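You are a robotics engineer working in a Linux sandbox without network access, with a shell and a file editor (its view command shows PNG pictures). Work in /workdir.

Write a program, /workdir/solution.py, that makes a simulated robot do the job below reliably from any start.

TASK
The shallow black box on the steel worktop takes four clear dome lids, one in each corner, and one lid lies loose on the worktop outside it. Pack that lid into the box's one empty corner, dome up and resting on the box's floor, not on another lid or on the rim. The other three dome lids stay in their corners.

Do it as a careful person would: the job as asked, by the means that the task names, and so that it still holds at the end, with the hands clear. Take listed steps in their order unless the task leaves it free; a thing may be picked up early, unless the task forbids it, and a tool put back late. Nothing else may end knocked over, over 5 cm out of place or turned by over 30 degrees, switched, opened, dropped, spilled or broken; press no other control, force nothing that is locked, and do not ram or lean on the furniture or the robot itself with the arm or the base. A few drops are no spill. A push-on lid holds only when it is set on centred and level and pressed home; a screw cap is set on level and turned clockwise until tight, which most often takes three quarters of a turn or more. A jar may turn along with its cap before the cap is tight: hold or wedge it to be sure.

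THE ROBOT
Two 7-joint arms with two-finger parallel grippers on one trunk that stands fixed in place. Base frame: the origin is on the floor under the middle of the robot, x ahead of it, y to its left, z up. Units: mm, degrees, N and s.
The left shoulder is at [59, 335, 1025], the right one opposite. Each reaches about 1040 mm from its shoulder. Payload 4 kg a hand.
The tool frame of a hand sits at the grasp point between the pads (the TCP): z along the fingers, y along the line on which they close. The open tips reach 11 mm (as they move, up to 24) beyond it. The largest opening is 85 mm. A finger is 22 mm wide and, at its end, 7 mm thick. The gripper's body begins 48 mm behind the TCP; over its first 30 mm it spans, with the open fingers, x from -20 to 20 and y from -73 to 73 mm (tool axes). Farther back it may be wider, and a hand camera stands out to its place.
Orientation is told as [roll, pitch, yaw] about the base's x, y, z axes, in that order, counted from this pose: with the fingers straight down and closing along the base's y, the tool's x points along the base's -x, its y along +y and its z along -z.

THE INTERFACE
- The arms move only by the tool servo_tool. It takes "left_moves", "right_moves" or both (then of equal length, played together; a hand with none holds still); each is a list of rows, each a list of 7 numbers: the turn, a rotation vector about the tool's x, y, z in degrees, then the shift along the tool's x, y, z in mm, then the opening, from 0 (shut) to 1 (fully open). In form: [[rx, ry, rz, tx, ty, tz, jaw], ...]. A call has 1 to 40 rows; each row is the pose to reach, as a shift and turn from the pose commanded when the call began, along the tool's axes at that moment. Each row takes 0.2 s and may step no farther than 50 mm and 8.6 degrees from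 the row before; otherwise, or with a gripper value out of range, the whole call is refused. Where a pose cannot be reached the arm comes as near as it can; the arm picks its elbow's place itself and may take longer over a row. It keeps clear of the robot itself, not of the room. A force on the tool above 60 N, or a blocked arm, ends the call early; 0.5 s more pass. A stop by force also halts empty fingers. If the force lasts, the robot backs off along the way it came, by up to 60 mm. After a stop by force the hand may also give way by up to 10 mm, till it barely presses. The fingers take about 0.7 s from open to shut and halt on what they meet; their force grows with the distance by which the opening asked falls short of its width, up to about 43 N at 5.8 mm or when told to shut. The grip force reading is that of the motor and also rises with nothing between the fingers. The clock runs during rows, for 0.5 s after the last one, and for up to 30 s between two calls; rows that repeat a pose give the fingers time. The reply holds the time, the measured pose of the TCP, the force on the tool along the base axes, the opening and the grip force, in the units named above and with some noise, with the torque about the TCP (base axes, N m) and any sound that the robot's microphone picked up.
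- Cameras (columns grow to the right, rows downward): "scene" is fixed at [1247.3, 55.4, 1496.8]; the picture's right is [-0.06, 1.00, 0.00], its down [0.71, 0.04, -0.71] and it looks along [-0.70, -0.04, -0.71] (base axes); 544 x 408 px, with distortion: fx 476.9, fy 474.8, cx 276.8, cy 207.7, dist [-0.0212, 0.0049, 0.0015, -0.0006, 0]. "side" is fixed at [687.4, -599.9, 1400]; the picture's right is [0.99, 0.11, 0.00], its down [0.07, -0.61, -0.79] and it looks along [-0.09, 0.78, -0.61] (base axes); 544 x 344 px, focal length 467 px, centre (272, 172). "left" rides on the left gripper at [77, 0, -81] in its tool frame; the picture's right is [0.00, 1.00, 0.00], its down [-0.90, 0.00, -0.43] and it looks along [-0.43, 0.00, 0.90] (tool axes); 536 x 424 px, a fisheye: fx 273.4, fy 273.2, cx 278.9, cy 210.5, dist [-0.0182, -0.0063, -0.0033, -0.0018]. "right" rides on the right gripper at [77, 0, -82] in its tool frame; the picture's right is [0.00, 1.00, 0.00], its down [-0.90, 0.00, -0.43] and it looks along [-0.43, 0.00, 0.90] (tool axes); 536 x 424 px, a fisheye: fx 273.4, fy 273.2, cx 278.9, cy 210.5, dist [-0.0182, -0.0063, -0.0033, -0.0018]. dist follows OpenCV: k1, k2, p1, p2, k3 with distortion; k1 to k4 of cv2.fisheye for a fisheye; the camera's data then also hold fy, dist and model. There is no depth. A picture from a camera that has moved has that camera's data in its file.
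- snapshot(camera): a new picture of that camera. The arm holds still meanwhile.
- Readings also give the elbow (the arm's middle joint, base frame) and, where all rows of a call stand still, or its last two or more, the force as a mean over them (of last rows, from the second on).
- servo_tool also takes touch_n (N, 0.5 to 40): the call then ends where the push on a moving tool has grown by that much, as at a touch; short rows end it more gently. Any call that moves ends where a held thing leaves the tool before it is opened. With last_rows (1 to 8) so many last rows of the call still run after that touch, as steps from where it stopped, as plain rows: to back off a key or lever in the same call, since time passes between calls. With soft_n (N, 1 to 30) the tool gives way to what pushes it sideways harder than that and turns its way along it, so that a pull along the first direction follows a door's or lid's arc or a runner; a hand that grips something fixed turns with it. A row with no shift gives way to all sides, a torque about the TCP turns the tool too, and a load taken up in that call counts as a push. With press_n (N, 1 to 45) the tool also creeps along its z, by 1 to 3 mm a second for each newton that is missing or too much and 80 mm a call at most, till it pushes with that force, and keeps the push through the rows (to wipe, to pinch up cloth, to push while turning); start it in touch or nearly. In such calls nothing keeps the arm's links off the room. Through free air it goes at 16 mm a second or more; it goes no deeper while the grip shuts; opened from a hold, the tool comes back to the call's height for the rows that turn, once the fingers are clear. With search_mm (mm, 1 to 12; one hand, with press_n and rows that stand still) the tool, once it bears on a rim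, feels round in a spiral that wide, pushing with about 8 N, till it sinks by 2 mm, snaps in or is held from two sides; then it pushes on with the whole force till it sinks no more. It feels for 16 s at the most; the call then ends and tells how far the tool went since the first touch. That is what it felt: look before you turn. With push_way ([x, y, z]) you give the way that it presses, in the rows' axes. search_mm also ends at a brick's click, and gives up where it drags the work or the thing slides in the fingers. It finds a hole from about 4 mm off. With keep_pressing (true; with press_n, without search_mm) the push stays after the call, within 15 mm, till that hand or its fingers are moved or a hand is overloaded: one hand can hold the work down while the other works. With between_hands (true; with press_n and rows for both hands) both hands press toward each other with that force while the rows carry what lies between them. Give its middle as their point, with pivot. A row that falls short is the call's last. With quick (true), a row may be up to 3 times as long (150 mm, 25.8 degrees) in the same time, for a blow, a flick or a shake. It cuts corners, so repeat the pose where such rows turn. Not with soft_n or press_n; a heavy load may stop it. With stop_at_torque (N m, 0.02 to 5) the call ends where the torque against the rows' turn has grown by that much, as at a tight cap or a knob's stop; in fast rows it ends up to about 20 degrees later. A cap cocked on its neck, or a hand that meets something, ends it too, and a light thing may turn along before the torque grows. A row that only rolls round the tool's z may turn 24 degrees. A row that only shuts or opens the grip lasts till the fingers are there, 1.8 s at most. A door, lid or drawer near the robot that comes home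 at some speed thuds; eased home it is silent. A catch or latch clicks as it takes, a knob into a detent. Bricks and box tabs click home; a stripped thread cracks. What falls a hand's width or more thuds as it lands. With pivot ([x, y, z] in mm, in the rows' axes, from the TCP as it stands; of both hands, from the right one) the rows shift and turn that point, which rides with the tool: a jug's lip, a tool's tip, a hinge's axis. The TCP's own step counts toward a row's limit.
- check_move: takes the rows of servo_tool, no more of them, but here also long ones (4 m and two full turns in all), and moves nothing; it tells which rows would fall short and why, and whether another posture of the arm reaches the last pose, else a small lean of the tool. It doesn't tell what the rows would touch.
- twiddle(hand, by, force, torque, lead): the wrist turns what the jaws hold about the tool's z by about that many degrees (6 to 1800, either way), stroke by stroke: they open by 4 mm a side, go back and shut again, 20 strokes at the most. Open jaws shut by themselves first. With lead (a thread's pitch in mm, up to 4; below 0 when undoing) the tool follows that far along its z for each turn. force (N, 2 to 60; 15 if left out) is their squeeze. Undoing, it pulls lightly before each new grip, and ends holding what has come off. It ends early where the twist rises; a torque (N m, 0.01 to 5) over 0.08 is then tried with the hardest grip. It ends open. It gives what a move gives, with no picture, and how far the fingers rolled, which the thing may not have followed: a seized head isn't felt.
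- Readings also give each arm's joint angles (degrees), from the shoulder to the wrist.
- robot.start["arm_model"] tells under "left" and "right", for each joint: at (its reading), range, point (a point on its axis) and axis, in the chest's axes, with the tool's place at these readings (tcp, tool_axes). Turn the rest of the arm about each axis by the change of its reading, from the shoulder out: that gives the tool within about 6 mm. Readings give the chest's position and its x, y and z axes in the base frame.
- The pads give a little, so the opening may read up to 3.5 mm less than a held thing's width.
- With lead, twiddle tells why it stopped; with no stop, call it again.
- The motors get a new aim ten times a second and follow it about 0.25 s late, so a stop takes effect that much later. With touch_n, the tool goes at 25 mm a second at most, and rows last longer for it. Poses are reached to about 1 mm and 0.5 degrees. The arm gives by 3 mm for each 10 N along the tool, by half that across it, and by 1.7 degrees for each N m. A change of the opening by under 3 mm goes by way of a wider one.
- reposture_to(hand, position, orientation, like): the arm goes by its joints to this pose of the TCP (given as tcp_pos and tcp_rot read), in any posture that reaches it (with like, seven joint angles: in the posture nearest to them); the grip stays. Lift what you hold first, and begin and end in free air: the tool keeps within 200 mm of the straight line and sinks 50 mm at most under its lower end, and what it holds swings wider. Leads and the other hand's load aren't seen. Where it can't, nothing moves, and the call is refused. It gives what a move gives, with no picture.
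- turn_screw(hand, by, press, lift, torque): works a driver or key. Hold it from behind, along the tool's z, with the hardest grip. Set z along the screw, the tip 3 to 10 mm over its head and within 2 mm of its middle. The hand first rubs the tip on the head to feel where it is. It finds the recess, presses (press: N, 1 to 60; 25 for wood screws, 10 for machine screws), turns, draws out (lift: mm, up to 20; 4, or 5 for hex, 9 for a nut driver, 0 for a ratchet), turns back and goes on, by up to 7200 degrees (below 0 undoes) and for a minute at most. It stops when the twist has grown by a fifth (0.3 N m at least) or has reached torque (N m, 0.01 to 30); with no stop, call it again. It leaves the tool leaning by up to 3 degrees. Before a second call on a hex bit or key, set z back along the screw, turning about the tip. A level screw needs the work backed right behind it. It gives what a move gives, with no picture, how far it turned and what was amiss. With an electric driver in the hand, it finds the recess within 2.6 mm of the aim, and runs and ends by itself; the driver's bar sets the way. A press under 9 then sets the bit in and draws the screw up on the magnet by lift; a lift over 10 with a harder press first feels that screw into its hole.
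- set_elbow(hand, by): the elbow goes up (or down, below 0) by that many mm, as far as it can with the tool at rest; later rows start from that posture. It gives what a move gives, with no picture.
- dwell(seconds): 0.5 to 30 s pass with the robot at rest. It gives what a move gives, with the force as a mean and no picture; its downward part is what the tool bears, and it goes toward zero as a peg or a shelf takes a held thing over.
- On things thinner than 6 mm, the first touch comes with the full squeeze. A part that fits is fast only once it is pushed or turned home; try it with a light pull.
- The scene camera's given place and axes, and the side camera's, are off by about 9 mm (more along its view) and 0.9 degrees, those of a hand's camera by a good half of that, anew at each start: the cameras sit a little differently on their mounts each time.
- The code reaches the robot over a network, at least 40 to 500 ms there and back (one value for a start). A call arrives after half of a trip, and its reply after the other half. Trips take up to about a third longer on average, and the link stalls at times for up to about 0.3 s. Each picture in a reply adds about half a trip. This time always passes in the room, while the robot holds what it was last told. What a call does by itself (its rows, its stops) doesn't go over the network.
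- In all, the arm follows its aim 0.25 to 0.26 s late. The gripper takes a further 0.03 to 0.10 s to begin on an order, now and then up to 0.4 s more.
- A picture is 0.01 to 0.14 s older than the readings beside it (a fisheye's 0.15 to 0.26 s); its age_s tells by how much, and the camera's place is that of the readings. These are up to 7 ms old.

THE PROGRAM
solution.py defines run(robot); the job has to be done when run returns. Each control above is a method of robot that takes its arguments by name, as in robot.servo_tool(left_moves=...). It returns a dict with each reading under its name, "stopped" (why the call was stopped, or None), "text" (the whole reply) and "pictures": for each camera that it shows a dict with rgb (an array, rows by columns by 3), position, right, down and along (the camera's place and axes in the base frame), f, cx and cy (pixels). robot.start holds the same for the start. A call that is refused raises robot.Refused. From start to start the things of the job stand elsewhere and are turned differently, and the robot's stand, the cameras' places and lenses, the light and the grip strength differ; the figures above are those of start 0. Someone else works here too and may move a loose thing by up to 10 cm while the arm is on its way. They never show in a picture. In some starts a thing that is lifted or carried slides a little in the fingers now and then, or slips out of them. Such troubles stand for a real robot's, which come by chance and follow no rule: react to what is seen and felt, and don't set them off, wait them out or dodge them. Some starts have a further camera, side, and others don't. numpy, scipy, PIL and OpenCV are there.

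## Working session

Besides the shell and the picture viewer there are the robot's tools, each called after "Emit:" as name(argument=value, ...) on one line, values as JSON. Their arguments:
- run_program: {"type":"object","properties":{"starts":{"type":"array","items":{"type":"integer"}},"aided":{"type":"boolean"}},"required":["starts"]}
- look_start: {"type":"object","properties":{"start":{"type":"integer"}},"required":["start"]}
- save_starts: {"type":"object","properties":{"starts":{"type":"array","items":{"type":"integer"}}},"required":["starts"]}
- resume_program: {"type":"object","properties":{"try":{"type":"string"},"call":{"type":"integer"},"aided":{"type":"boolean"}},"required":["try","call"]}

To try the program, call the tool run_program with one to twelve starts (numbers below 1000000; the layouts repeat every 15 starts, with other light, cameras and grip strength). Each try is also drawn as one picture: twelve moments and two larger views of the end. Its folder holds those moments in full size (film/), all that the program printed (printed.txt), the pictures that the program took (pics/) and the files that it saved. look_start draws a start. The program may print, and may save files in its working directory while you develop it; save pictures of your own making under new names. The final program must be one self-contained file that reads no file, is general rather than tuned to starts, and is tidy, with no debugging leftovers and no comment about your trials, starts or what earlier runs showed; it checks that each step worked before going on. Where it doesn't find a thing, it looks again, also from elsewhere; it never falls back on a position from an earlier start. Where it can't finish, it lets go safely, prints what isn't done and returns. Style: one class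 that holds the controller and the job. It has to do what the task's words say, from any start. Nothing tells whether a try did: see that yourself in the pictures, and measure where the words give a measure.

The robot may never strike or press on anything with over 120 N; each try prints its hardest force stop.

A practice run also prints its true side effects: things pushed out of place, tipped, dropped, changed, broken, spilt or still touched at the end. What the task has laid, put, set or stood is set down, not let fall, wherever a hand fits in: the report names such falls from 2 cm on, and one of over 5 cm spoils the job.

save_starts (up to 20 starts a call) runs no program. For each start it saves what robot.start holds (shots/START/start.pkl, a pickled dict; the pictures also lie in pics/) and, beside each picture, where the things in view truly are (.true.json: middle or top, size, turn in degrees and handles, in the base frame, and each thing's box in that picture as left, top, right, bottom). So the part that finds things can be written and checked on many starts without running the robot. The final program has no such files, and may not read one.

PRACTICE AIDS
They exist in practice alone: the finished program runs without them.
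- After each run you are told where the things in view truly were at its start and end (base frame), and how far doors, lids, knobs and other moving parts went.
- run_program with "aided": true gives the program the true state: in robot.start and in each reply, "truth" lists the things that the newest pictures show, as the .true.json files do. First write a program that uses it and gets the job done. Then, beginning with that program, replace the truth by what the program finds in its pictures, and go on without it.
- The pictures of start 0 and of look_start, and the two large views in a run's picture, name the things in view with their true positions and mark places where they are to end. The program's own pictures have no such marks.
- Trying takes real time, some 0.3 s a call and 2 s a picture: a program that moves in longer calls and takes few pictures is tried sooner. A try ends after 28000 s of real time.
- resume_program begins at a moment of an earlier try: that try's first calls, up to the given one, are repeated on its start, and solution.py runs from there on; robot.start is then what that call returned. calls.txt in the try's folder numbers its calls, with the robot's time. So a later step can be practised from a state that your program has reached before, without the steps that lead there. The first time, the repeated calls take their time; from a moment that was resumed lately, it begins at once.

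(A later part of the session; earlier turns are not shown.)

View /workdir/viz/scene0.png

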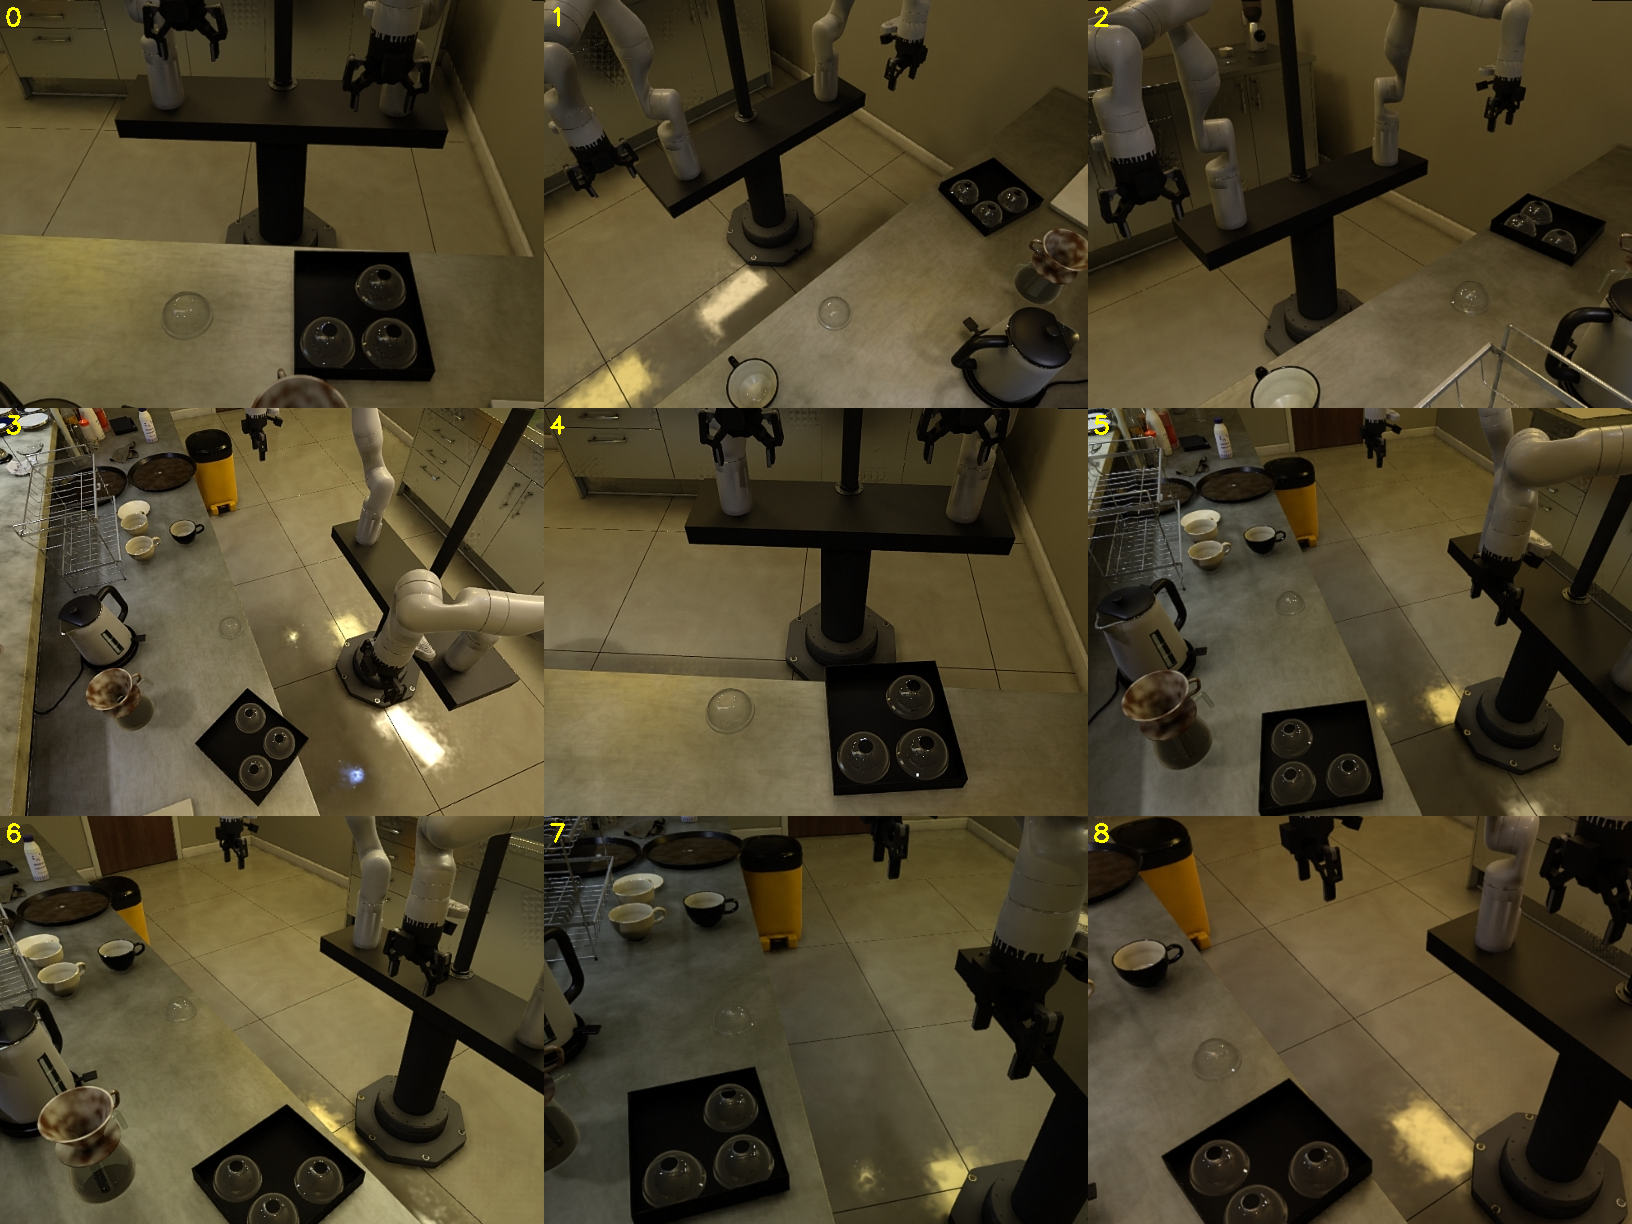

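View /workdir/viz/scene1.png

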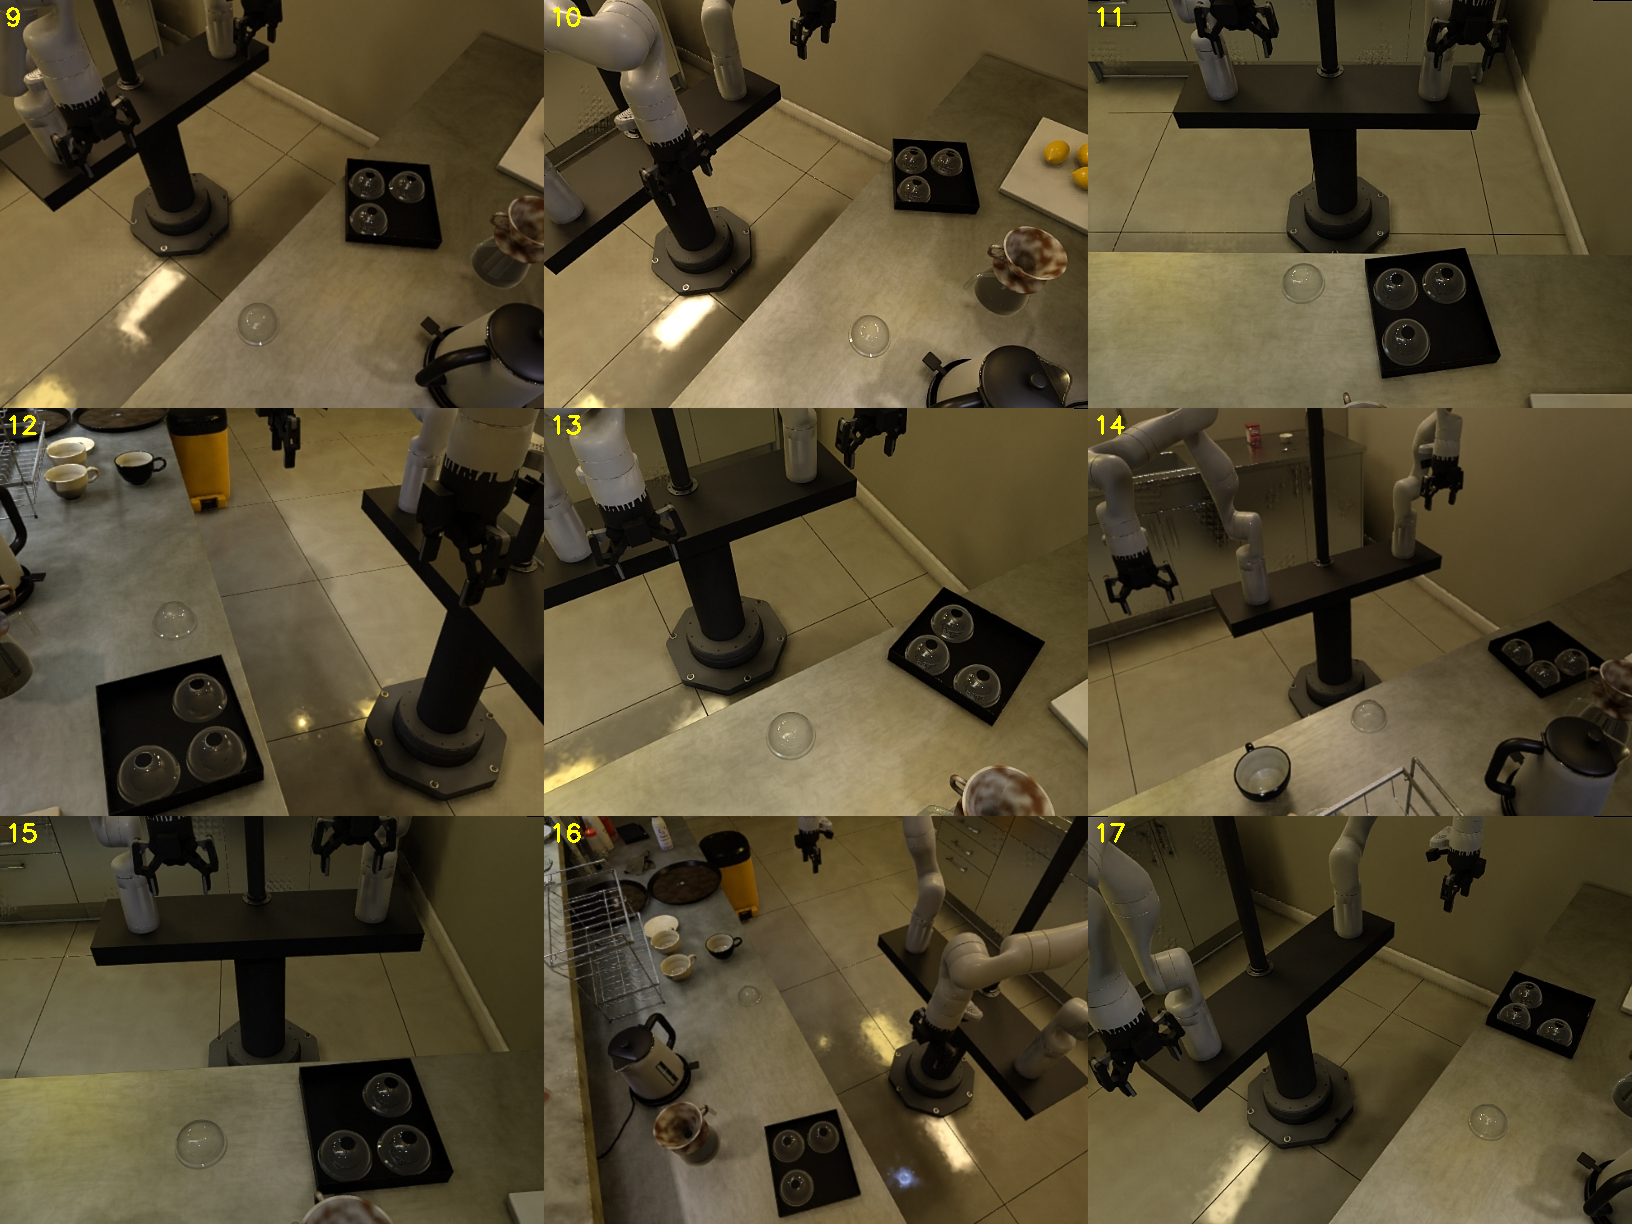

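```bash
cd /workdir; python3 - <<'E'
import pickle, numpy as np, cv2, json
ims=[]
for i,cam in [(12,'scene'),(8,'scene'),(18,'scene'),(0,'left'),(0,'side'),(19,'side')]:
    s=pickle.load(open(f'shots/{i}/start.pkl','rb'))
    t=json.load(open(f'shots/{i}/pics/000_{cam}.true.json'))
    b=[x for x in t['things'] if x['name']=='lid caddy'][0]['box']
    cx,cy=(b[0]+b[2])//2,(b[1]+b[3])//2
    im=cv2.getRectSubPix(s['pictures'][cam]['rgb'],(180,150),(cx,cy))
    im=(255*(im/255.)**0.55).astype(np.uint8)
    ims.append(cv2.resize(im[:,:,::-1],None,fx=3,fy=3,interpolation=cv2.INTER_CUBIC))
cv2.imwrite('viz/z.png',np.vstack([np.hstack(ims[:3]),np.hstack(ims[3:])]))
for i in range(15):
    T={}
    for j in (i,i+15):
      if j>19: continue
      for cam in ['scene','side','left','right']:
        for x in json.load(open(f'shots/{j}/pics/000_{cam}.true.json'))['things']:
            T[(x['name'],tuple(x['centre']))]=x
    print(i)
    for k,x in T.items(): print('    ',x['name'],x['centre'],x['size'],x['yaw'],x['tilt'])
E
```

```text
0
     dome lid [820.0, -122.0, 822.0] [89.0, 89.0, 44.0] -117.0 0
     lid caddy [802.0, 164.0, 818.0] [230.0, 210.0, 36.0] 2.0 0
     dome lid [745.0, 212.0, 825.0] [89.0, 89.0, 44.0] 2.0 0
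     dome lid [855.0, 216.0, 825.0] [89.0, 89.0, 44.0] 2.0 0
     dome lid [859.0, 116.0, 825.0] [89.0, 89.0, 44.0] 2.0 0
1
     dome lid [808.0, -329.0, 822.0] [89.0, 89.0, 44.0] -158.0 0
     lid caddy [852.0, 292.0, 818.0] [230.0, 210.0, 36.0] -102.0 0
     dome lid [792.0, 249.0, 825.0] [89.0, 89.0, 44.0] -102.0 0
     dome lid [889.0, 228.0, 825.0] [89.0, 89.0, 44.0] -102.0 0
2
     dome lid [803.0, -130.0, 822.0] [89.0, 89.0, 44.0] -83.0 0
     lid caddy [773.0, 253.0, 818.0] [230.0, 210.0, 36.0] -176.0 0
     dome lid [715.0, 299.0, 825.0] [89.0, 89.0, 44.0] -176.0 0
     dome lid [722.0, 199.0, 825.0] [89.0, 89.0, 44.0] -176.0 0
     dome lid [831.0, 207.0, 825.0] [89.0, 89.0, 44.0] -176.0 0
     coffee cup [761.0, -587.0, 834.0] [144.0, 107.0, 69.0] -178.0 0
3
     dome lid [766.0, -25.0, 822.0] [89.0, 89.0, 44.0] -31.0 0
     lid caddy [808.0, 373.0, 818.0] [230.0, 210.0, 36.0] 120.0 0
     dome lid [737.0, 395.0, 825.0] [89.0, 89.0, 44.0] 120.0 0
     dome lid [793.0, 300.0, 825.0] [89.0, 89.0, 44.0] 120.0 0
     dome lid [824.0, 446.0, 825.0] [89.0, 89.0, 44.0] 120.0 0
     coffee cup [811.0, -537.0, 834.0] [144.0, 107.0, 69.0] -178.0 0
4
     dome lid [777.0, -207.0, 822.0] [89.0, 89.0, 44.0] 65.0 0
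     lid caddy [792.0, 77.0, 818.0] [230.0, 210.0, 36.0] 6.0 0
     dome lid [732.0, 120.0, 825.0] [89.0, 89.0, 44.0] 6.0 0
5
     dome lid [853.0, -204.0, 822.0] [89.0, 89.0, 44.0] 100.0 0
     lid caddy [901.0, 291.0, 818.0] [230.0, 210.0, 36.0] -11.0 0
     dome lid [857.0, 351.0, 825.0] [89.0, 89.0, 44.0] -11.0 0
6
     dome lid [829.0, -258.0, 822.0] [89.0, 89.0, 44.0] -46.0 0
     lid caddy [903.0, 309.0, 818.0] [230.0, 210.0, 36.0] 6.0 0
     dome lid [843.0, 353.0, 825.0] [89.0, 89.0, 44.0] 6.0 0
7
     dome lid [797.0, -180.0, 822.0] [89.0, 89.0, 44.0] -99.0 0
     lid caddy [866.0, 116.0, 818.0] [230.0, 210.0, 36.0] 95.0 0
     dome lid [811.0, 166.0, 825.0] [89.0, 89.0, 44.0] 95.0 0
     dome lid [821.0, 57.0, 825.0] [89.0, 89.0, 44.0] 95.0 0
8
     dome lid [801.0, -279.0, 822.0] [89.0, 89.0, 44.0] 141.0 0
     lid caddy [823.0, -28.0, 818.0] [230.0, 210.0, 36.0] 7.0 0
     coffee cup [811.0, -587.0, 834.0] [144.0, 107.0, 69.0] -178.0 0
9
     dome lid [840.0, -368.0, 822.0] [89.0, 89.0, 44.0] -126.0 0
     lid caddy [888.0, 62.0, 818.0] [230.0, 210.0, 36.0] 124.0 0
     dome lid [816.0, 79.0, 825.0] [89.0, 89.0, 44.0] 124.0 0
10
     dome lid [931.0, -135.0, 822.0] [89.0, 89.0, 44.0] 10.0 0
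     lid caddy [829.0, 334.0, 818.0] [230.0, 210.0, 36.0] 123.0 0
     dome lid [757.0, 353.0, 825.0] [89.0, 89.0, 44.0] 123.0 0
     dome lid [817.0, 261.0, 825.0] [89.0, 89.0, 44.0] 123.0 0
11
     dome lid [777.0, -5.0, 822.0] [89.0, 89.0, 44.0] 40.0 0
     lid caddy [837.0, 239.0, 818.0] [230.0, 210.0, 36.0] -172.0 0
     dome lid [776.0, 281.0, 825.0] [89.0, 89.0, 44.0] -172.0 0
12
     dome lid [802.0, 63.0, 822.0] [89.0, 89.0, 44.0] -37.0 0
     lid caddy [832.0, 321.0, 818.0] [230.0, 210.0, 36.0] 94.0 0
     dome lid [779.0, 373.0, 825.0] [89.0, 89.0, 44.0] 94.0 0
     dome lid [786.0, 263.0, 825.0] [89.0, 89.0, 44.0] 94.0 0
13
     dome lid [812.0, -91.0, 822.0] [89.0, 89.0, 44.0] -71.0 0
     lid caddy [830.0, 290.0, 818.0] [230.0, 210.0, 36.0] -159.0 0
     dome lid [761.0, 316.0, 825.0] [89.0, 89.0, 44.0] -159.0 0
     dome lid [797.0, 223.0, 825.0] [89.0, 89.0, 44.0] -159.0 0
14
     dome lid [785.0, -311.0, 822.0] [89.0, 89.0, 44.0] 65.0 0
     lid caddy [871.0, 220.0, 818.0] [230.0, 210.0, 36.0] -96.0 0
```

View /workdir/viz/z.png

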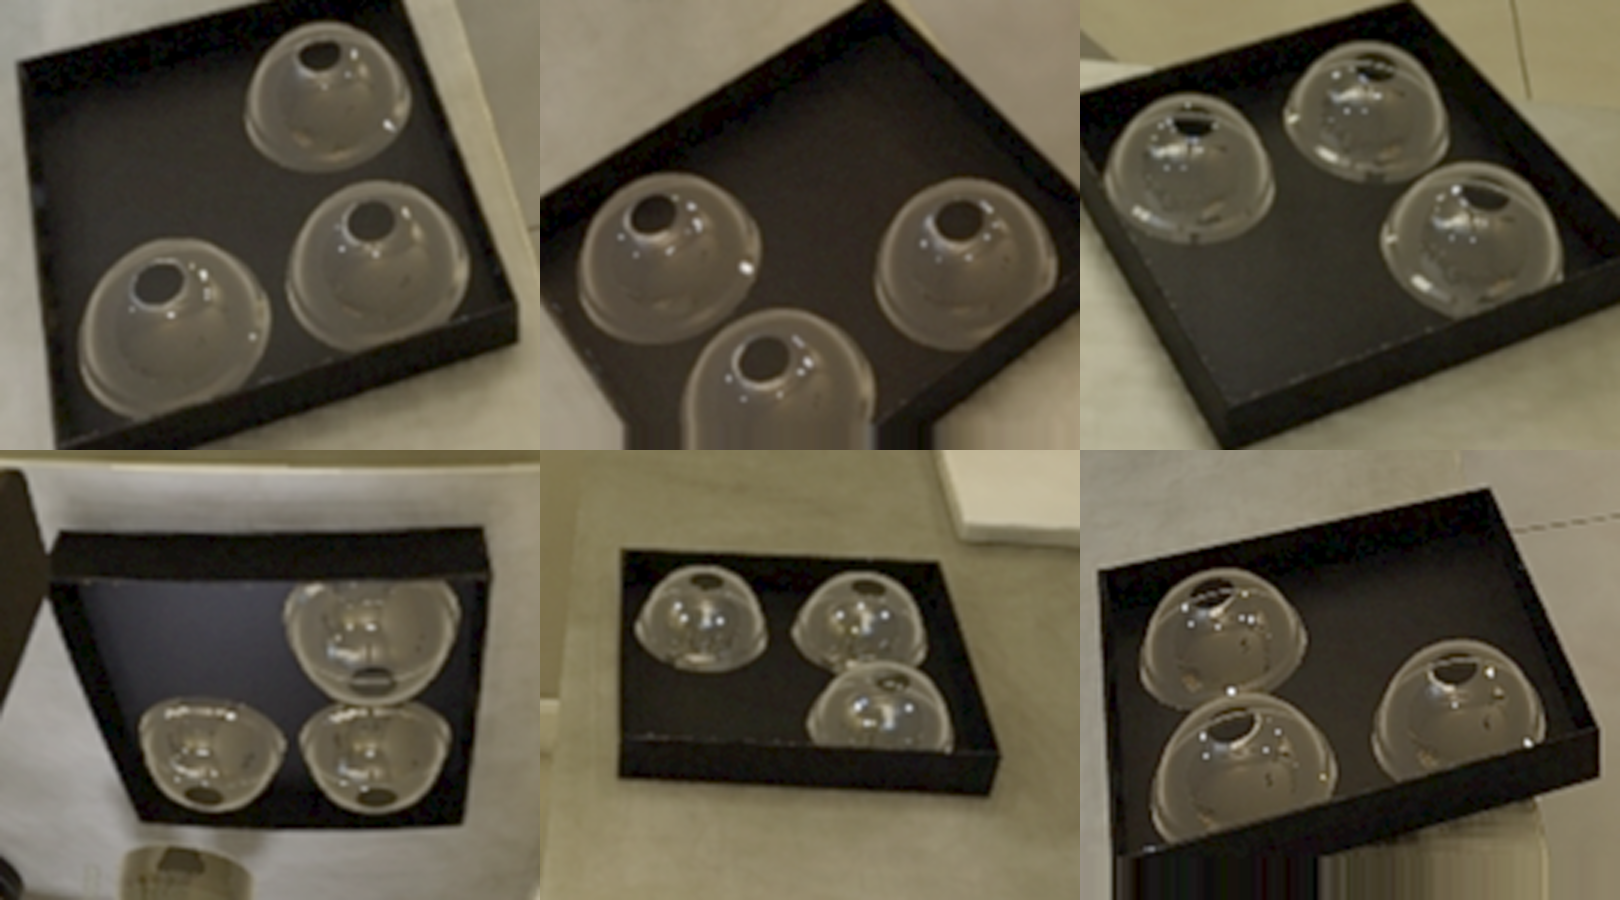

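```bash
cd /workdir; mkdir -p dev; cat > dev/lib.py <<'E'
import numpy as np, cv2, pickle
from scipy.spatial.transform import Rotation as Rot
R0=np.diag([-1.,1.,-1.])
SH={'left':np.array([59,335,1025.]),'right':np.array([59,-335,1025.])}
def lean(az,tilt):
    a,t=np.radians(az),np.radians(tilt)
    u=np.array([np.cos(a),np.sin(a),0]); up=np.array([0,0,1.])
    z=u*np.sin(t)-up*np.cos(t); x=u*np.cos(t)+up*np.sin(t)
    return np.column_stack([x,np.cross(z,x),z])
class B:
    def __init__(s,robot):
        s.r=robot; s.last=robot.start; s.jaw={'left':1.,'right':1.}; s.log=[]
    def pose(s,h):
        return np.array(s.last[h+'_tcp_pos'],float), Rot.from_euler('xyz',s.last[h+'_tcp_rot'],degrees=True).as_matrix()@R0
    def show(s,h,tag=''):
        L=s.last
        print(tag,'t',L['time'],L[h+'_tcp_pos'],L[h+'_tcp_rot'],'F',L[h+'_ft_force'],'T',L[h+'_wrist_torque'],'op',L[h+'_opening'],L[h+'_finger_force'],'q',L[h+'_joint angles'],L['stopped'])
    def rows(s,h,rows,**kw):
        s.last=s.r.servo_tool(**{h+'_moves':rows},**kw); return s.last
    def move(s,h,p=None,R=None,jaw=None,step=30,turn=7,hold=0,**kw):
        p0,Rc=s.pose(h)
        p=p0 if p is None else np.array(p,float); R=Rc if R is None else R
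        if jaw is not None: s.jaw[h]=jaw
        d=Rc.T@(p-p0); rv=Rot.from_matrix(Rc.T@R).as_rotvec(degrees=True)
        n=int(max(1,np.ceil(np.linalg.norm(d)/step),np.ceil(np.linalg.norm(rv)/turn)))
        n=min(n,40-hold)
        rows=[[*map(float,rv*k/n),*map(float,d*k/n),s.jaw[h]] for k in range(1,n+1)]
        rows+= [rows[-1]]*hold
        return s.rows(h,rows,**kw)
    def grip(s,h,jaw,n=2):
        s.jaw[h]=jaw
        return s.rows(h,[[0,0,0,0,0,0,jaw]]*n)
    def flip(s,h):
        m=s.r.start['arm_model'][h]
        sign=np.sign(np.dot(m['axis'][6],m['tool_axes'][2]))
        by=-180*np.sign(s.last[h+'_joint angles'][6])*sign
        s.rows(h,[[0,0,float(by*k/9),0,0,0,1.] for k in range(1,10)])
    def snap(s,c,tag=''):
        s.last=s.r.snapshot(camera=c)
        s.log.append(dict(tag=tag,cam=c,**{k:v for k,v in s.last.items()}))
        return s.last['pictures'][c]
    def save(s,name='log.pkl'):
        pickle.dump(s.log,open(name,'wb'))
    def truth(s,name):
        return [t for t in s.last.get('truth',[]) if t['name']==name]
E
cat > dev/e1.py <<'E'
def run(robot):
    b=B(robot); h='right'
    print(robot.start['truth'])
    lid=[t for t in b.truth('dome lid') if t['foot_top_z'][0]<801.5][0]
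    c=np.array(lid['centre']); c[2]=800
    b.flip(h); b.show(h,'flip'); print(b.last['text']); print(b.last['pictures'].keys())
    az=np.degrees(np.arctan2(*(c-SH[h])[1::-1]))
    R=lean(az,35)
    for z in (250,150,80):
        b.move(h,c+[0,0,z]-R[:,2]*[1,1,0]*z*0.3,R); b.show(h,z); b.snap(h,f'z{z}')
    print(b.last['text'])
    tip=lambda op: np.array([11,0,11.])
    low=R@np.array([-11,0,11.])
    for hh in (40,30,24,18,14,10):
        b.move(h,c+[0,0,hh]-low,R,jaw=1,step=8,touch_n=3); b.show(h,f'h{hh}')
        b.move(h,c+[0,0,hh]-low,R,jaw=1); b.show(h,f'h{hh}')
        if hh in(30,10): b.snap(h,f'h{hh}')
    b.move(h,c+[0,0,0]-low,R,jaw=1,step=2,touch_n=2); b.show(h,'touch')
    b.snap(h,'touch');b.snap('side','touch')
    b.move(h,b.pose(h)[0]+[0,0,1.5]);b.show(h,'up')
    b.grip(h,0.85);b.show(h,'grip')
    b.snap(h,'grip')
    b.move(h,b.pose(h)[0]+[0,0,30],step=10);b.show(h,'lift')
    b.snap(h,'lift');b.snap('side','lift');b.snap('scene','lift')
    print(b.last['truth'])
    b.save()
E
cat dev/lib.py dev/e1.py > solution.py
```

```text
(no output)
```

Emit:
run_program(starts=[0], aided=true)

```text
start 0: the program crashed; ended at 7 s after 3 calls; force stops 0; side effects: none; picture: runs/002_start0/film.png
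truly, at the start (base frame, mm): dome lid middle [820.0, -122.0, 822.0], turned -117.0 degrees; lid caddy middle [802.0, 164.0, 818.0], turned 2.0 degrees; dome lid middle [745.0, 212.0, 825.0], turned 2.0 degrees; dome lid middle [855.0, 216.0, 825.0], turned 2.0 degrees; dome lid middle [859.0, 116.0, 825.0], turned 2.0 degrees
truly, at the end (base frame, mm): dome lid middle [820.0, -122.0, 822.0], turned -117.0 degrees; lid caddy middle [802.0, 164.0, 818.0], turned 2.0 degrees; kettle switch middle [1007.0, -167.0, 838.0], turned to 0.0 degrees (shut 0.0, open 14.0); dome lid middle [745.0, 212.0, 825.0], turned 2.0 degrees; dome lid middle [859.0, 116.0, 825.0], turned 2.0 degrees; kettle lid middle [1115.0, -189.0, 1015.0], turned to -0.0 degrees (shut 0.0, open 82.0); coffee dripper middle [1049.0, 66.0, 946.0], turned -160.0 degrees; kettle middle [1096.0, -210.0, 914.0], turned -130.0 degrees; glass coffee server middle [1045.0, 58.0, 856.0], turned -140.0 degrees; dome lid middle [855.0, 216.0, 825.0], turned 2.0 degrees; kettle base middle [1117.0, -186.0, 811.0], turned -130.0 degrees
truly, parts that move: kettle switch turns from 0 (shut) to 14 (open) degrees: 0 at the start, 0 to 0 on the way, 0 at the end; kettle lid turns from 0 (shut) to 82 (open) degrees: -0 at the start, -0 to -0 on the way, -0 at the end
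[{'name': 'dome lid', 'centre': [820.0, -122.0, 822.0], 'size': [89.0, 89.0, 44.0], 'yaw': -117.0, 'tilt': 0, 'foot_top_z': [800.0, 843.0]}, {'name': 'lid caddy', 'centre': [802.0, 164.0, 818.0], 'size': [230.0, 210.0, 36.0], 'yaw': 2.0, 'tilt': 0, 'foot_top_z': [800.0, 836.0]}, {'name': 'dome lid', 'centre': [745.0, 212.0, 825.0], 'size': [89.0, 89.0, 44.0], 'yaw': 2.0, 'tilt': 0, 'foot_top_z': [803.0, 846.0]}, {'name': 'dome lid', 'centre': [855.0, 216.0, 825.0], 'size': [89.0, 89.0, 44.0], 'yaw': 2.0, 'tilt': 0, 'foot_top_z': [803.0, 846.0]}, {'name': 'dome lid', 'centre': [859.0, 116.0, 825.0], 'size': [89.0, 89.0, 44.0], 'yaw': 2.0, 'tilt': 0, 'foot_top_z': [803.0, 846.0]}]
flip t 3.2 [433.3, -154.3, 1085.1] [0.0, 0.2, 179.7] F [-0.9, -0.2, 0.4] T [-0.04, -0.04, -0.03] op 85.3 0.0 q [76.7, 29.1, 84.3, 85.1, -29.0, 91.3, 5.6] None
time: 3.2
left_tcp_pos: [504.0, 202.3, 1031.2]
left_tcp_rot: [0.0, 0.0, 0.0]
left_ft_force: [-0.1, -0.1, 0.7]
left_wrist_torque: [0.0, -0.04, 0.04]
left_opening: 85.2
left_finger_force: 0.1
left_joint angles: [-13.8, 29.4, -48.8, 80.6, 22.1, 79.9, 144.8]
left_elbow: [252.8, 385.6, 1390.1]
right_tcp_pos: [433.3, -154.3, 1085.1]
right_tcp_rot: [0.0, 0.2, 179.7]
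right_ft_force: [-0.9, -0.2, 0.4]
right_wrist_torque: [-0.04, -0.04, -0.03]
right_opening: 85.3
right_finger_force: 0.0
right_joint angles: [76.7, 29.1, 84.3, 85.1, -29.0, 91.3, 5.6]
right_elbow: [117.4, -129.5, 1386.9]
right joints allow a turn about the tool's z of: [200.0, -190.0]
chest position: [-0.3, -0.1, 1024.9]
chest axes: [[1.0, 0.0, 0.0003], [0.0, 1.0, 0.0], [-0.0003, 0.0, 1.0]]
dict_keys([])
250 t 6.5 [777.0, -132.0, 1048.8] [-0.1, 34.8, -164.2] F [0.1, 0.1, 0.3] T [-0.02, -0.04, 0.02] op 85.3 0.0 q [42.2, 47.1, 62.8, 63.8, -58.0, 59.4, 31.4] None
Traceback (most recent call last):
  File "solution.py", line 55, in run
    b.move(h,c+[0,0,z]-R[:,2]*[1,1,0]*z*0.3,R); b.show(h,z); b.snap(h,f'z{z}')
    ~~~~~~^^^^^^^^^^^^^^^^^^^^^^^^^^^^^^^^^^^^
  File "solution.py", line 21, in move
    p0,Rc=s.pose(h)
          ~~~~~~^^^
  File "solution.py", line 14, in pose
    return np.array(s.last[h+'_tcp_pos'],float), Rot.from_euler('xyz',s.last[h+'_tcp_rot'],degrees=True).as_matrix()@R0
                    ~~~~~~^^^^^^^^^^^^^^
KeyError: 'right_tcp_pos'
```

```bash
cd /workdir; python3 - <<'E'
s=open('dev/lib.py').read()
s=s.replace("""        s.last=s.r.snapshot(camera=c)
        s.log.append(dict(tag=tag,cam=c,**{k:v for k,v in s.last.items()}))
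""","""        s.last={**s.last,**s.r.snapshot(camera=c)}
        s.log.append(dict(tag=tag,cam=c,**{k:v for k,v in s.last.items()}))
""")
open('dev/lib.py','w').write(s)
E
cat dev/lib.py dev/e1.py > solution.py
```

```text
(no output)
```

Emit:
run_program(starts=[0], aided=true)

```text
start 0: the program ran to its end; ended at 28 s after 31 calls; force stops 0; side effects: dome lid is still touched; picture: runs/003_start0/film.png
truly, at the start (base frame, mm): dome lid middle [820.0, -122.0, 822.0], turned -117.0 degrees; lid caddy middle [802.0, 164.0, 818.0], turned 2.0 degrees; dome lid middle [745.0, 212.0, 825.0], turned 2.0 degrees; dome lid middle [855.0, 216.0, 825.0], turned 2.0 degrees; dome lid middle [859.0, 116.0, 825.0], turned 2.0 degrees
truly, at the end (base frame, mm): dome lid middle [819.0, -121.0, 852.0], turned -115.0 degrees; lid caddy middle [802.0, 164.0, 818.0], turned 2.0 degrees; kettle switch middle [1007.0, -167.0, 838.0], turned to 0.0 degrees (shut 0.0, open 14.0); dome lid middle [859.0, 116.0, 825.0], turned 2.0 degrees; kettle middle [1096.0, -210.0, 914.0], turned -130.0 degrees; glass coffee server middle [1045.0, 58.0, 856.0], turned -140.0 degrees; kettle base middle [1117.0, -186.0, 811.0], turned -130.0 degrees; coffee dripper middle [1049.0, 66.0, 946.0], turned -160.0 degrees; dome lid middle [745.0, 212.0, 825.0], turned 2.0 degrees; dome lid middle [855.0, 216.0, 825.0], turned 2.0 degrees; top bar cabinet drawer middle [913.0, -400.0, 677.0], slid to 0.0 (shut 0.0, open 475.0); kettle lid middle [1115.0, -189.0, 1015.0], turned to -0.0 degrees (shut 0.0, open 82.0); second bar cabinet drawer middle [913.0, -400.0, 545.0], slid to 0.0 (shut 0.0, open 475.0); kettle base cord middle [1256.0, -102.0, 812.0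]; right bar fridge door middle [732.0, 127.0, 490.0], turned to 0.0 degrees (shut 0.0, open 105.0)
truly, parts that move: kettle switch turns from 0 (shut) to 14 (open) degrees: 0 at the start, 0 to 0 on the way, 0 at the end; kettle lid turns from 0 (shut) to 82 (open) degrees: -0 at the start, -0 to -0 on the way, -0 at the end; top bar cabinet drawer slides from 0 (shut) to 475 (open) mm: 0 at the start, 0 to 0 on the way, 0 at the end; second bar cabinet drawer slides from 0 (shut) to 475 (open) mm: 0 at the start, 0 to 0 on the way, 0 at the end; right bar fridge door turns from 0 (shut) to 105 (open) degrees: 0 at the start, 0 to 0 on the way, 0 at the end
 'yaw': -115.0, 'tilt': 1, 'foot_top_z': [829.0, 874.0]}, {'name': 'lid caddy', 'centre': [802.0, 164.0, 818.0], 'size': [230.0, 210.0, 36.0], 'yaw': 2.0, 'tilt': 0, 'foot_top_z': [800.0, 836.0]}, {'name': 'kettle switch', 'centre': [1007.0, -167.0, 838.0], 'handles': [[1002.0, -166.0, 842.0]], 'moves': 'turns', 'axis': [-0.18, -0.98, 0.0], 'pivot': [1045.0, -174.0, 838.0], 'now': 0.0, 'shut_open': [0.0, 14.0]}, {'name': 'dome lid', 'centre': [859.0, 116.0, 825.0], 'size': [89.0, 89.0, 44.0], 'yaw': 2.0, 'tilt': 0, 'foot_top_z': [803.0, 846.0]}, {'name': 'kettle', 'centre': [1096.0, -210.0, 914.0], 'size': [219.0, 156.0, 196.0], 'yaw': -130.0, 'tilt': 0, 'foot_top_z': [816.0, 1012.0], 'handles': [[1036.0, -282.0, 929.0]]}, {'name': 'glass coffee server', 'centre': [1045.0, 58.0, 856.0], 'size': [148.0, 110.0, 113.0], 'yaw': -140.0, 'tilt': 0, 'foot_top_z': [800.0, 913.0], 'handles': [[996.0, 16.0, 866.0]]}, {'name': 'kettle base', 'centre': [1117.0, -186.0, 811.0], 'size': [179.0, 179.0, 23.0], 'yaw': -130.0, 'tilt': 0, 'foot_top_z': [800.0, 823.0]}, {'name': 'coffee dripper', 'centre': [1049.0, 66.0, 946.0], 'size':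 [136.0, 108.0, 82.0], 'yaw': -160.0, 'tilt': 0, 'foot_top_z': [905.0, 987.0]}, {'name': 'dome lid', 'centre': [745.0, 212.0, 825.0], 'size': [89.0, 89.0, 44.0], 'yaw': 2.0, 'tilt': 0, 'foot_top_z': [803.0, 846.0]}, {'name': 'dome lid', 'centre': [855.0, 216.0, 825.0], 'size': [89.0, 89.0, 44.0], 'yaw': 2.0, 'tilt': 0, 'foot_top_z': [803.0, 846.0]}, {'name': 'top bar cabinet drawer', 'centre': [913.0, -400.0, 677.0], 'handles': [[667.0, -400.0, 693.0]], 'moves': 'slides', 'axis': [-1.0, 0.0, 0.0], 'now': 0.0, 'shut_open': [0.0, 475.0]}, {'name': 'kettle lid', 'centre': [1115.0, -189.0, 1015.0], 'handles': [[1125.0, -176.0, 1038.0]], 'moves': 'turns', 'axis': [0.77, -0.64, 0.0], 'pivot': [1077.0, -233.0, 1015.0], 'now': -0.0, 'shut_open': [0.0, 82.0]}, {'name': 'second bar cabinet drawer', 'centre': [913.0, -400.0, 545.0], 'handles': [[667.0, -400.0, 561.0]], 'moves': 'slides', 'axis': [-1.0, 0.0, 0.0], 'now': 0.0, 'shut_open': [0.0, 475.0]}, {'name': 'kettle base cord', 'centre': [1256.0, -102.0, 812.0], 'corners': [[1329.0, -19.0, 839.0], [1327.0, -17.0, 825.0], [1182.0, -241.0, 808.0], [1182.0, -241.0, 808.0]], 'top_z': 875.0}, {'name': 'right bar fridge door', 'centre': [732.0, 127.0, 490.0], 'handles': [[660.0, 302.0, 558.0]], 'moves': 'turns', 'axis': [0.0, 0.0, 1.0], 'pivot': [710.0, -97.0, 489.0], 'now': 0.0, 'shut_open': [0.0, 105.0]}]
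```

```bash
cd /workdir; ls runs/003_start0 runs/003_start0/*/; cut -c1-260 runs/003_start0/printed.txt | grep -v '^left\|^right_\|^chest'; cat runs/003_start0/calls.txt | cut -c1-150 | head -40
```

```text
runs/003_start0:
calls.txt
film
film.png
log.pkl
pics
printed.txt
solution.py

runs/003_start0/film/:
00_0s.png
01_6s.png
02_6s.png
03_12s.png
04_12s.png
05_17s.png
06_17s.png
07_24s.png
08_24s.png
09_28s.png
10_28s.png
11_28s.png

runs/003_start0/pics/:
000_left.json
000_left.png
000_right.json
000_right.png
000_scene.json
000_scene.png
000_side.json
000_side.png
004_right.json
004_right.png
006_right.json
006_right.png
008_right.json
008_right.png
014_right.json
014_right.png
024_right.json
024_right.png
027_right.json
027_right.png
028_side.json
028_side.png
031_right.json
031_right.png
033_right.json
033_right.png
034_side.json
034_side.png
035_scene.json
035_scene.png
[{'name': 'dome lid', 'centre': [820.0, -122.0, 822.0], 'size': [89.0, 89.0, 44.0], 'yaw': -117.0, 'tilt': 0, 'foot_top_z': [800.0, 843.0]}, {'name': 'lid caddy', 'centre': [802.0, 164.0, 818.0], 'size': [230.0, 210.0, 36.0], 'yaw': 2.0, 'tilt': 0, 'foot_top_z
flip t 3.2 [433.3, -154.3, 1085.1] [0.0, 0.2, 179.7] F [-0.9, -0.2, 0.4] T [-0.04, -0.04, -0.03] op 85.3 0.0 q [76.7, 29.1, 84.3, 85.1, -29.0, 91.3, 5.6] None
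time: 3.2
right joints allow a turn about the tool's z of: [200.0, -190.0]
dict_keys([])
250 t 6.2 [776.9, -133.1, 1049.7] [0.0, 34.6, -164.0] F [0.1, -1.0, 1.1] T [0.02, 0.0, 0.02] op 85.3 0.1 q [41.9, 47.0, 62.4, 63.5, -57.6, 59.6, 31.3] None
150 t 8.0 [796.2, -128.9, 947.7] [0.2, 35.0, -164.3] F [0.1, -0.4, 0.1] T [-0.01, 0.03, 0.01] op 85.3 0.1 q [40.9, 53.8, 57.5, 69.7, -65.3, 48.7, 38.5] None
80 t 9.4 [807.7, -124.3, 882.1] [-0.3, 35.2, -164.6] F [1.3, -1.4, 1.0] T [0.04, 0.01, 0.05] op 85.3 0.1 q [39.1, 58.9, 53.3, 70.8, -71.0, 43.0, 43.2] None
taken
h40 t 11.4 [821.9, -120.9, 854.9] [-0.2, 35.2, -164.6] F [-0.4, -0.7, 0.4] T [0.0, -0.02, -0.04] op 85.3 0.0 q [37.5, 62.2, 51.6, 67.9, -72.0, 41.5, 42.8] None
h40 t 12.4 [822.7, -121.6, 854.6] [0.1, 34.8, -164.0] F [-0.2, -1.1, 0.1] T [0.01, 0.01, 0.0] op 85.3 0.1 q [37.2, 62.4, 51.8, 67.2, -71.4, 42.2, 42.5] None
h30 t 13.4 [822.6, -120.8, 845.6] [0.0, 34.9, -164.5] F [0.6, -0.5, 0.2] T [0.03, -0.01, 0.01] op 85.3 0.1 q [37.4, 63.0, 51.3, 67.6, -72.0, 41.0, 42.6] None
h30 t 14.3 [822.6, -121.1, 845.8] [0.1, 34.8, -164.5] F [0.2, 0.4, -0.7] T [0.0, 0.01, -0.04] op 85.3 0.2 q [37.4, 63.0, 51.3, 67.6, -71.9, 41.1, 42.6] None
h24 t 15.3 [823.2, -121.9, 838.9] [0.3, 35.3, -163.9] F [0.4, 0.8, 0.3] T [-0.02, -0.01, 0.0] op 85.3 0.0 q [37.0, 63.1, 50.1, 68.4, -73.2, 39.6, 44.9] None
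h24 t 16.2 [822.3, -121.4, 838.8] [-0.3, 35.1, -164.6] F [0.4, -1.9, -0.5] T [0.0, -0.02, 0.0] op 85.3 0.1 q [36.9, 63.2, 50.2, 68.2, -72.9, 40.1, 44.0] None
h18 t 17.0 [822.7, -121.7, 833.6] [-0.3, 35.1, -164.6] F [-0.2, -1.3, 0.4] T [0.01, 0.01, 0.01] op 85.3 0.2 q [36.7, 63.5, 49.7, 68.3, -73.3, 39.5, 44.6] None
h18 t 17.8 [822.8, -121.6, 833.8] [0.3, 35.0, -164.2] F [-0.4, 0.2, 0.3] T [0.04, 0.02, 0.01] op 85.3 0.0 q [37.0, 63.6, 50.1, 68.1, -72.9, 39.5, 44.1] None
h14 t 18.7 [822.7, -120.6, 829.4] [0.3, 35.0, -164.3] F [1.4, 0.7, 1.2] T [-0.02, 0.0, -0.02] op 85.3 0.0 q [37.0, 63.9, 49.7, 68.2, -73.1, 39.1, 44.3] None
h14 t 19.5 [822.3, -121.3, 829.8] [-0.3, 34.8, -164.5] F [0.4, 0.5, 0.4] T [-0.04, 0.03, 0.02] op 85.3 0.1 q [36.6, 63.8, 49.5, 68.0, -73.0, 39.6, 44.3] None
h10 t 20.4 [822.3, -121.9, 824.8] [-0.1, 35.2, -164.4] F [0.8, -0.8, -0.2] T [0.0, 0.03, -0.02] op 85.3 0.0 q [36.6, 63.9, 48.8, 68.8, -74.0, 38.4, 45.7] None
h10 t 21.4 [822.8, -121.0, 825.3] [-0.1, 35.2, -164.4] F [0.5, -0.6, -0.1] T [0.01, 0.03, -0.02] op 85.3 0.1 q [37.2, 64.6, 50.5, 68.5, -75.3, 39.4, 45.7] None
touch t 23.5 [823.0, -120.5, 816.6] [0.2, 34.8, -164.2] F [0.1, 0.0, -0.3] T [-0.01, -0.01, -0.01] op 85.6 0.5 q [37.1, 65.3, 50.2, 68.2, -75.1, 39.0, 45.4] stopped in row 5 (right hand): the force on the tool changed by as much as was asked; the commanded pos
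up t 24.7 [822.8, -120.7, 817.7] [0.2, 34.8, -164.2] F [0.5, -0.1, 0.8] T [-0.02, -0.03, -0.02] op 85.6 0.8 q [37.1, 65.2, 50.2, 68.2, -74.9, 39.1, 45.3] None
grip t 25.9 [822.7, -121.2, 818.4] [0.2, 34.8, -164.2] F [-0.6, -0.2, -0.2] T [-0.01, -0.01, -0.02] op 84.7 35.7 q [37.1, 65.2, 50.3, 68.2, -74.9, 39.1, 45.3] None
lift t 27.6 [822.1, -119.8, 847.6] [0.2, 34.8, -164.2] F [0.9, -0.3, 0.4] T [-0.01, -0.01, 0.01] op 84.7 35.4 q [37.6, 63.0, 51.8, 67.4, -71.9, 41.5, 42.4] None
[{'name': 'dome lid', 'centre': [819.0, -121.0, 852.0], 'size': [89.0, 89.0, 44.0], 'yaw': -115.0, 'tilt': 1, 'foot_top_z': [829.0, 874.0]}, {'name': 'lid caddy', 'centre': [802.0, 164.0, 818.0], 'size': [230.0, 210.0, 36.0], 'yaw': 2.0, 'tilt': 0, 'foot_top_z
1 3.2 s servo_tool
2 6.2 s servo_tool
3 6.3 s snapshot
4 8.0 s servo_tool
5 8.1 s snapshot
6 9.4 s servo_tool
7 9.5 s snapshot
8 11.4 s servo_tool
9 12.4 s servo_tool
10 13.4 s servo_tool
11 14.3 s servo_tool
12 14.4 s snapshot
13 15.3 s servo_tool
14 16.2 s servo_tool
15 17.0 s servo_tool
16 17.8 s servo_tool
17 18.7 s servo_tool
18 19.5 s servo_tool
19 20.4 s servo_tool
20 21.4 s servo_tool
21 21.5 s snapshot
22 23.5 s servo_tool
23 23.6 s snapshot
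24 23.8 s snapshot
25 24.7 s servo_tool
26 25.9 s servo_tool
27 26.0 s snapshot
28 27.6 s servo_tool
29 27.7 s snapshot
30 27.8 s snapshot
31 28.0 s snapshot
```

View /workdir/runs/003_start0/film.png

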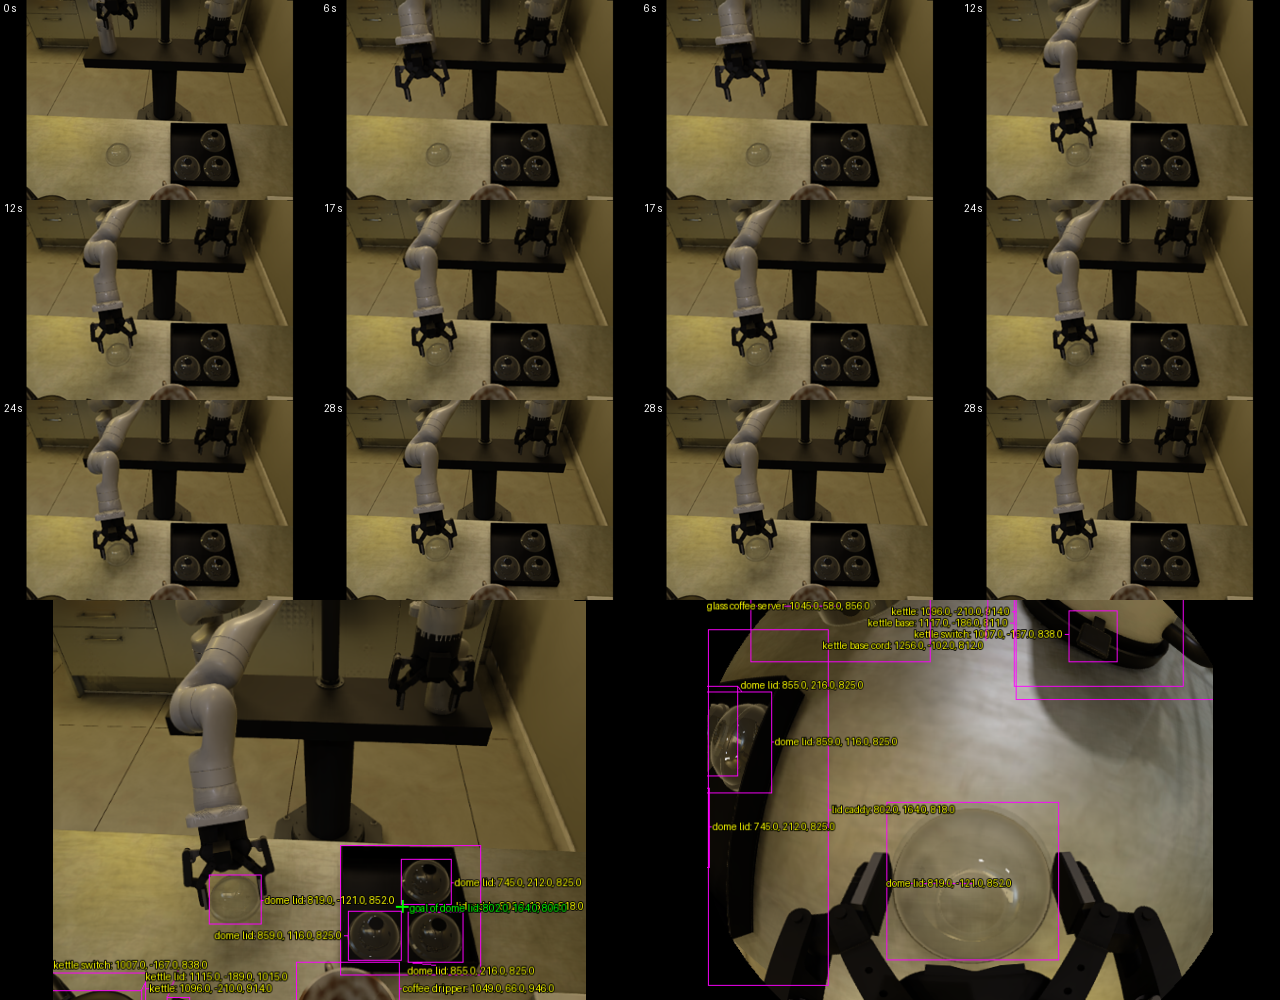

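```bash
cd /workdir; python3 - <<'E'
import cv2,numpy as np
d='runs/003_start0/pics/'
ims=[cv2.imread(d+f'{n:03d}_right.png') for n in (4,6,8,14,24,27,31,33)]
s=cv2.imread(d+'028_side.png'); s=cv2.resize(s[220:344,320:477],(536,424),interpolation=cv2.INTER_CUBIC)
ims.append(s)
cv2.imwrite('viz/z.png',np.vstack([np.hstack(ims[r*3:r*3+3]) for r in range(3)]))
E
grep touch runs/003_start0/printed.txt | cut -c1-600
```

```text
touch t 23.5 [823.0, -120.5, 816.6] [0.2, 34.8, -164.2] F [0.1, 0.0, -0.3] T [-0.01, -0.01, -0.01] op 85.6 0.5 q [37.1, 65.3, 50.2, 68.2, -75.1, 39.0, 45.4] stopped in row 5 (right hand): the force on the tool changed by as much as was asked; the commanded pose now lies on the row's line, as far along as the tool got
```

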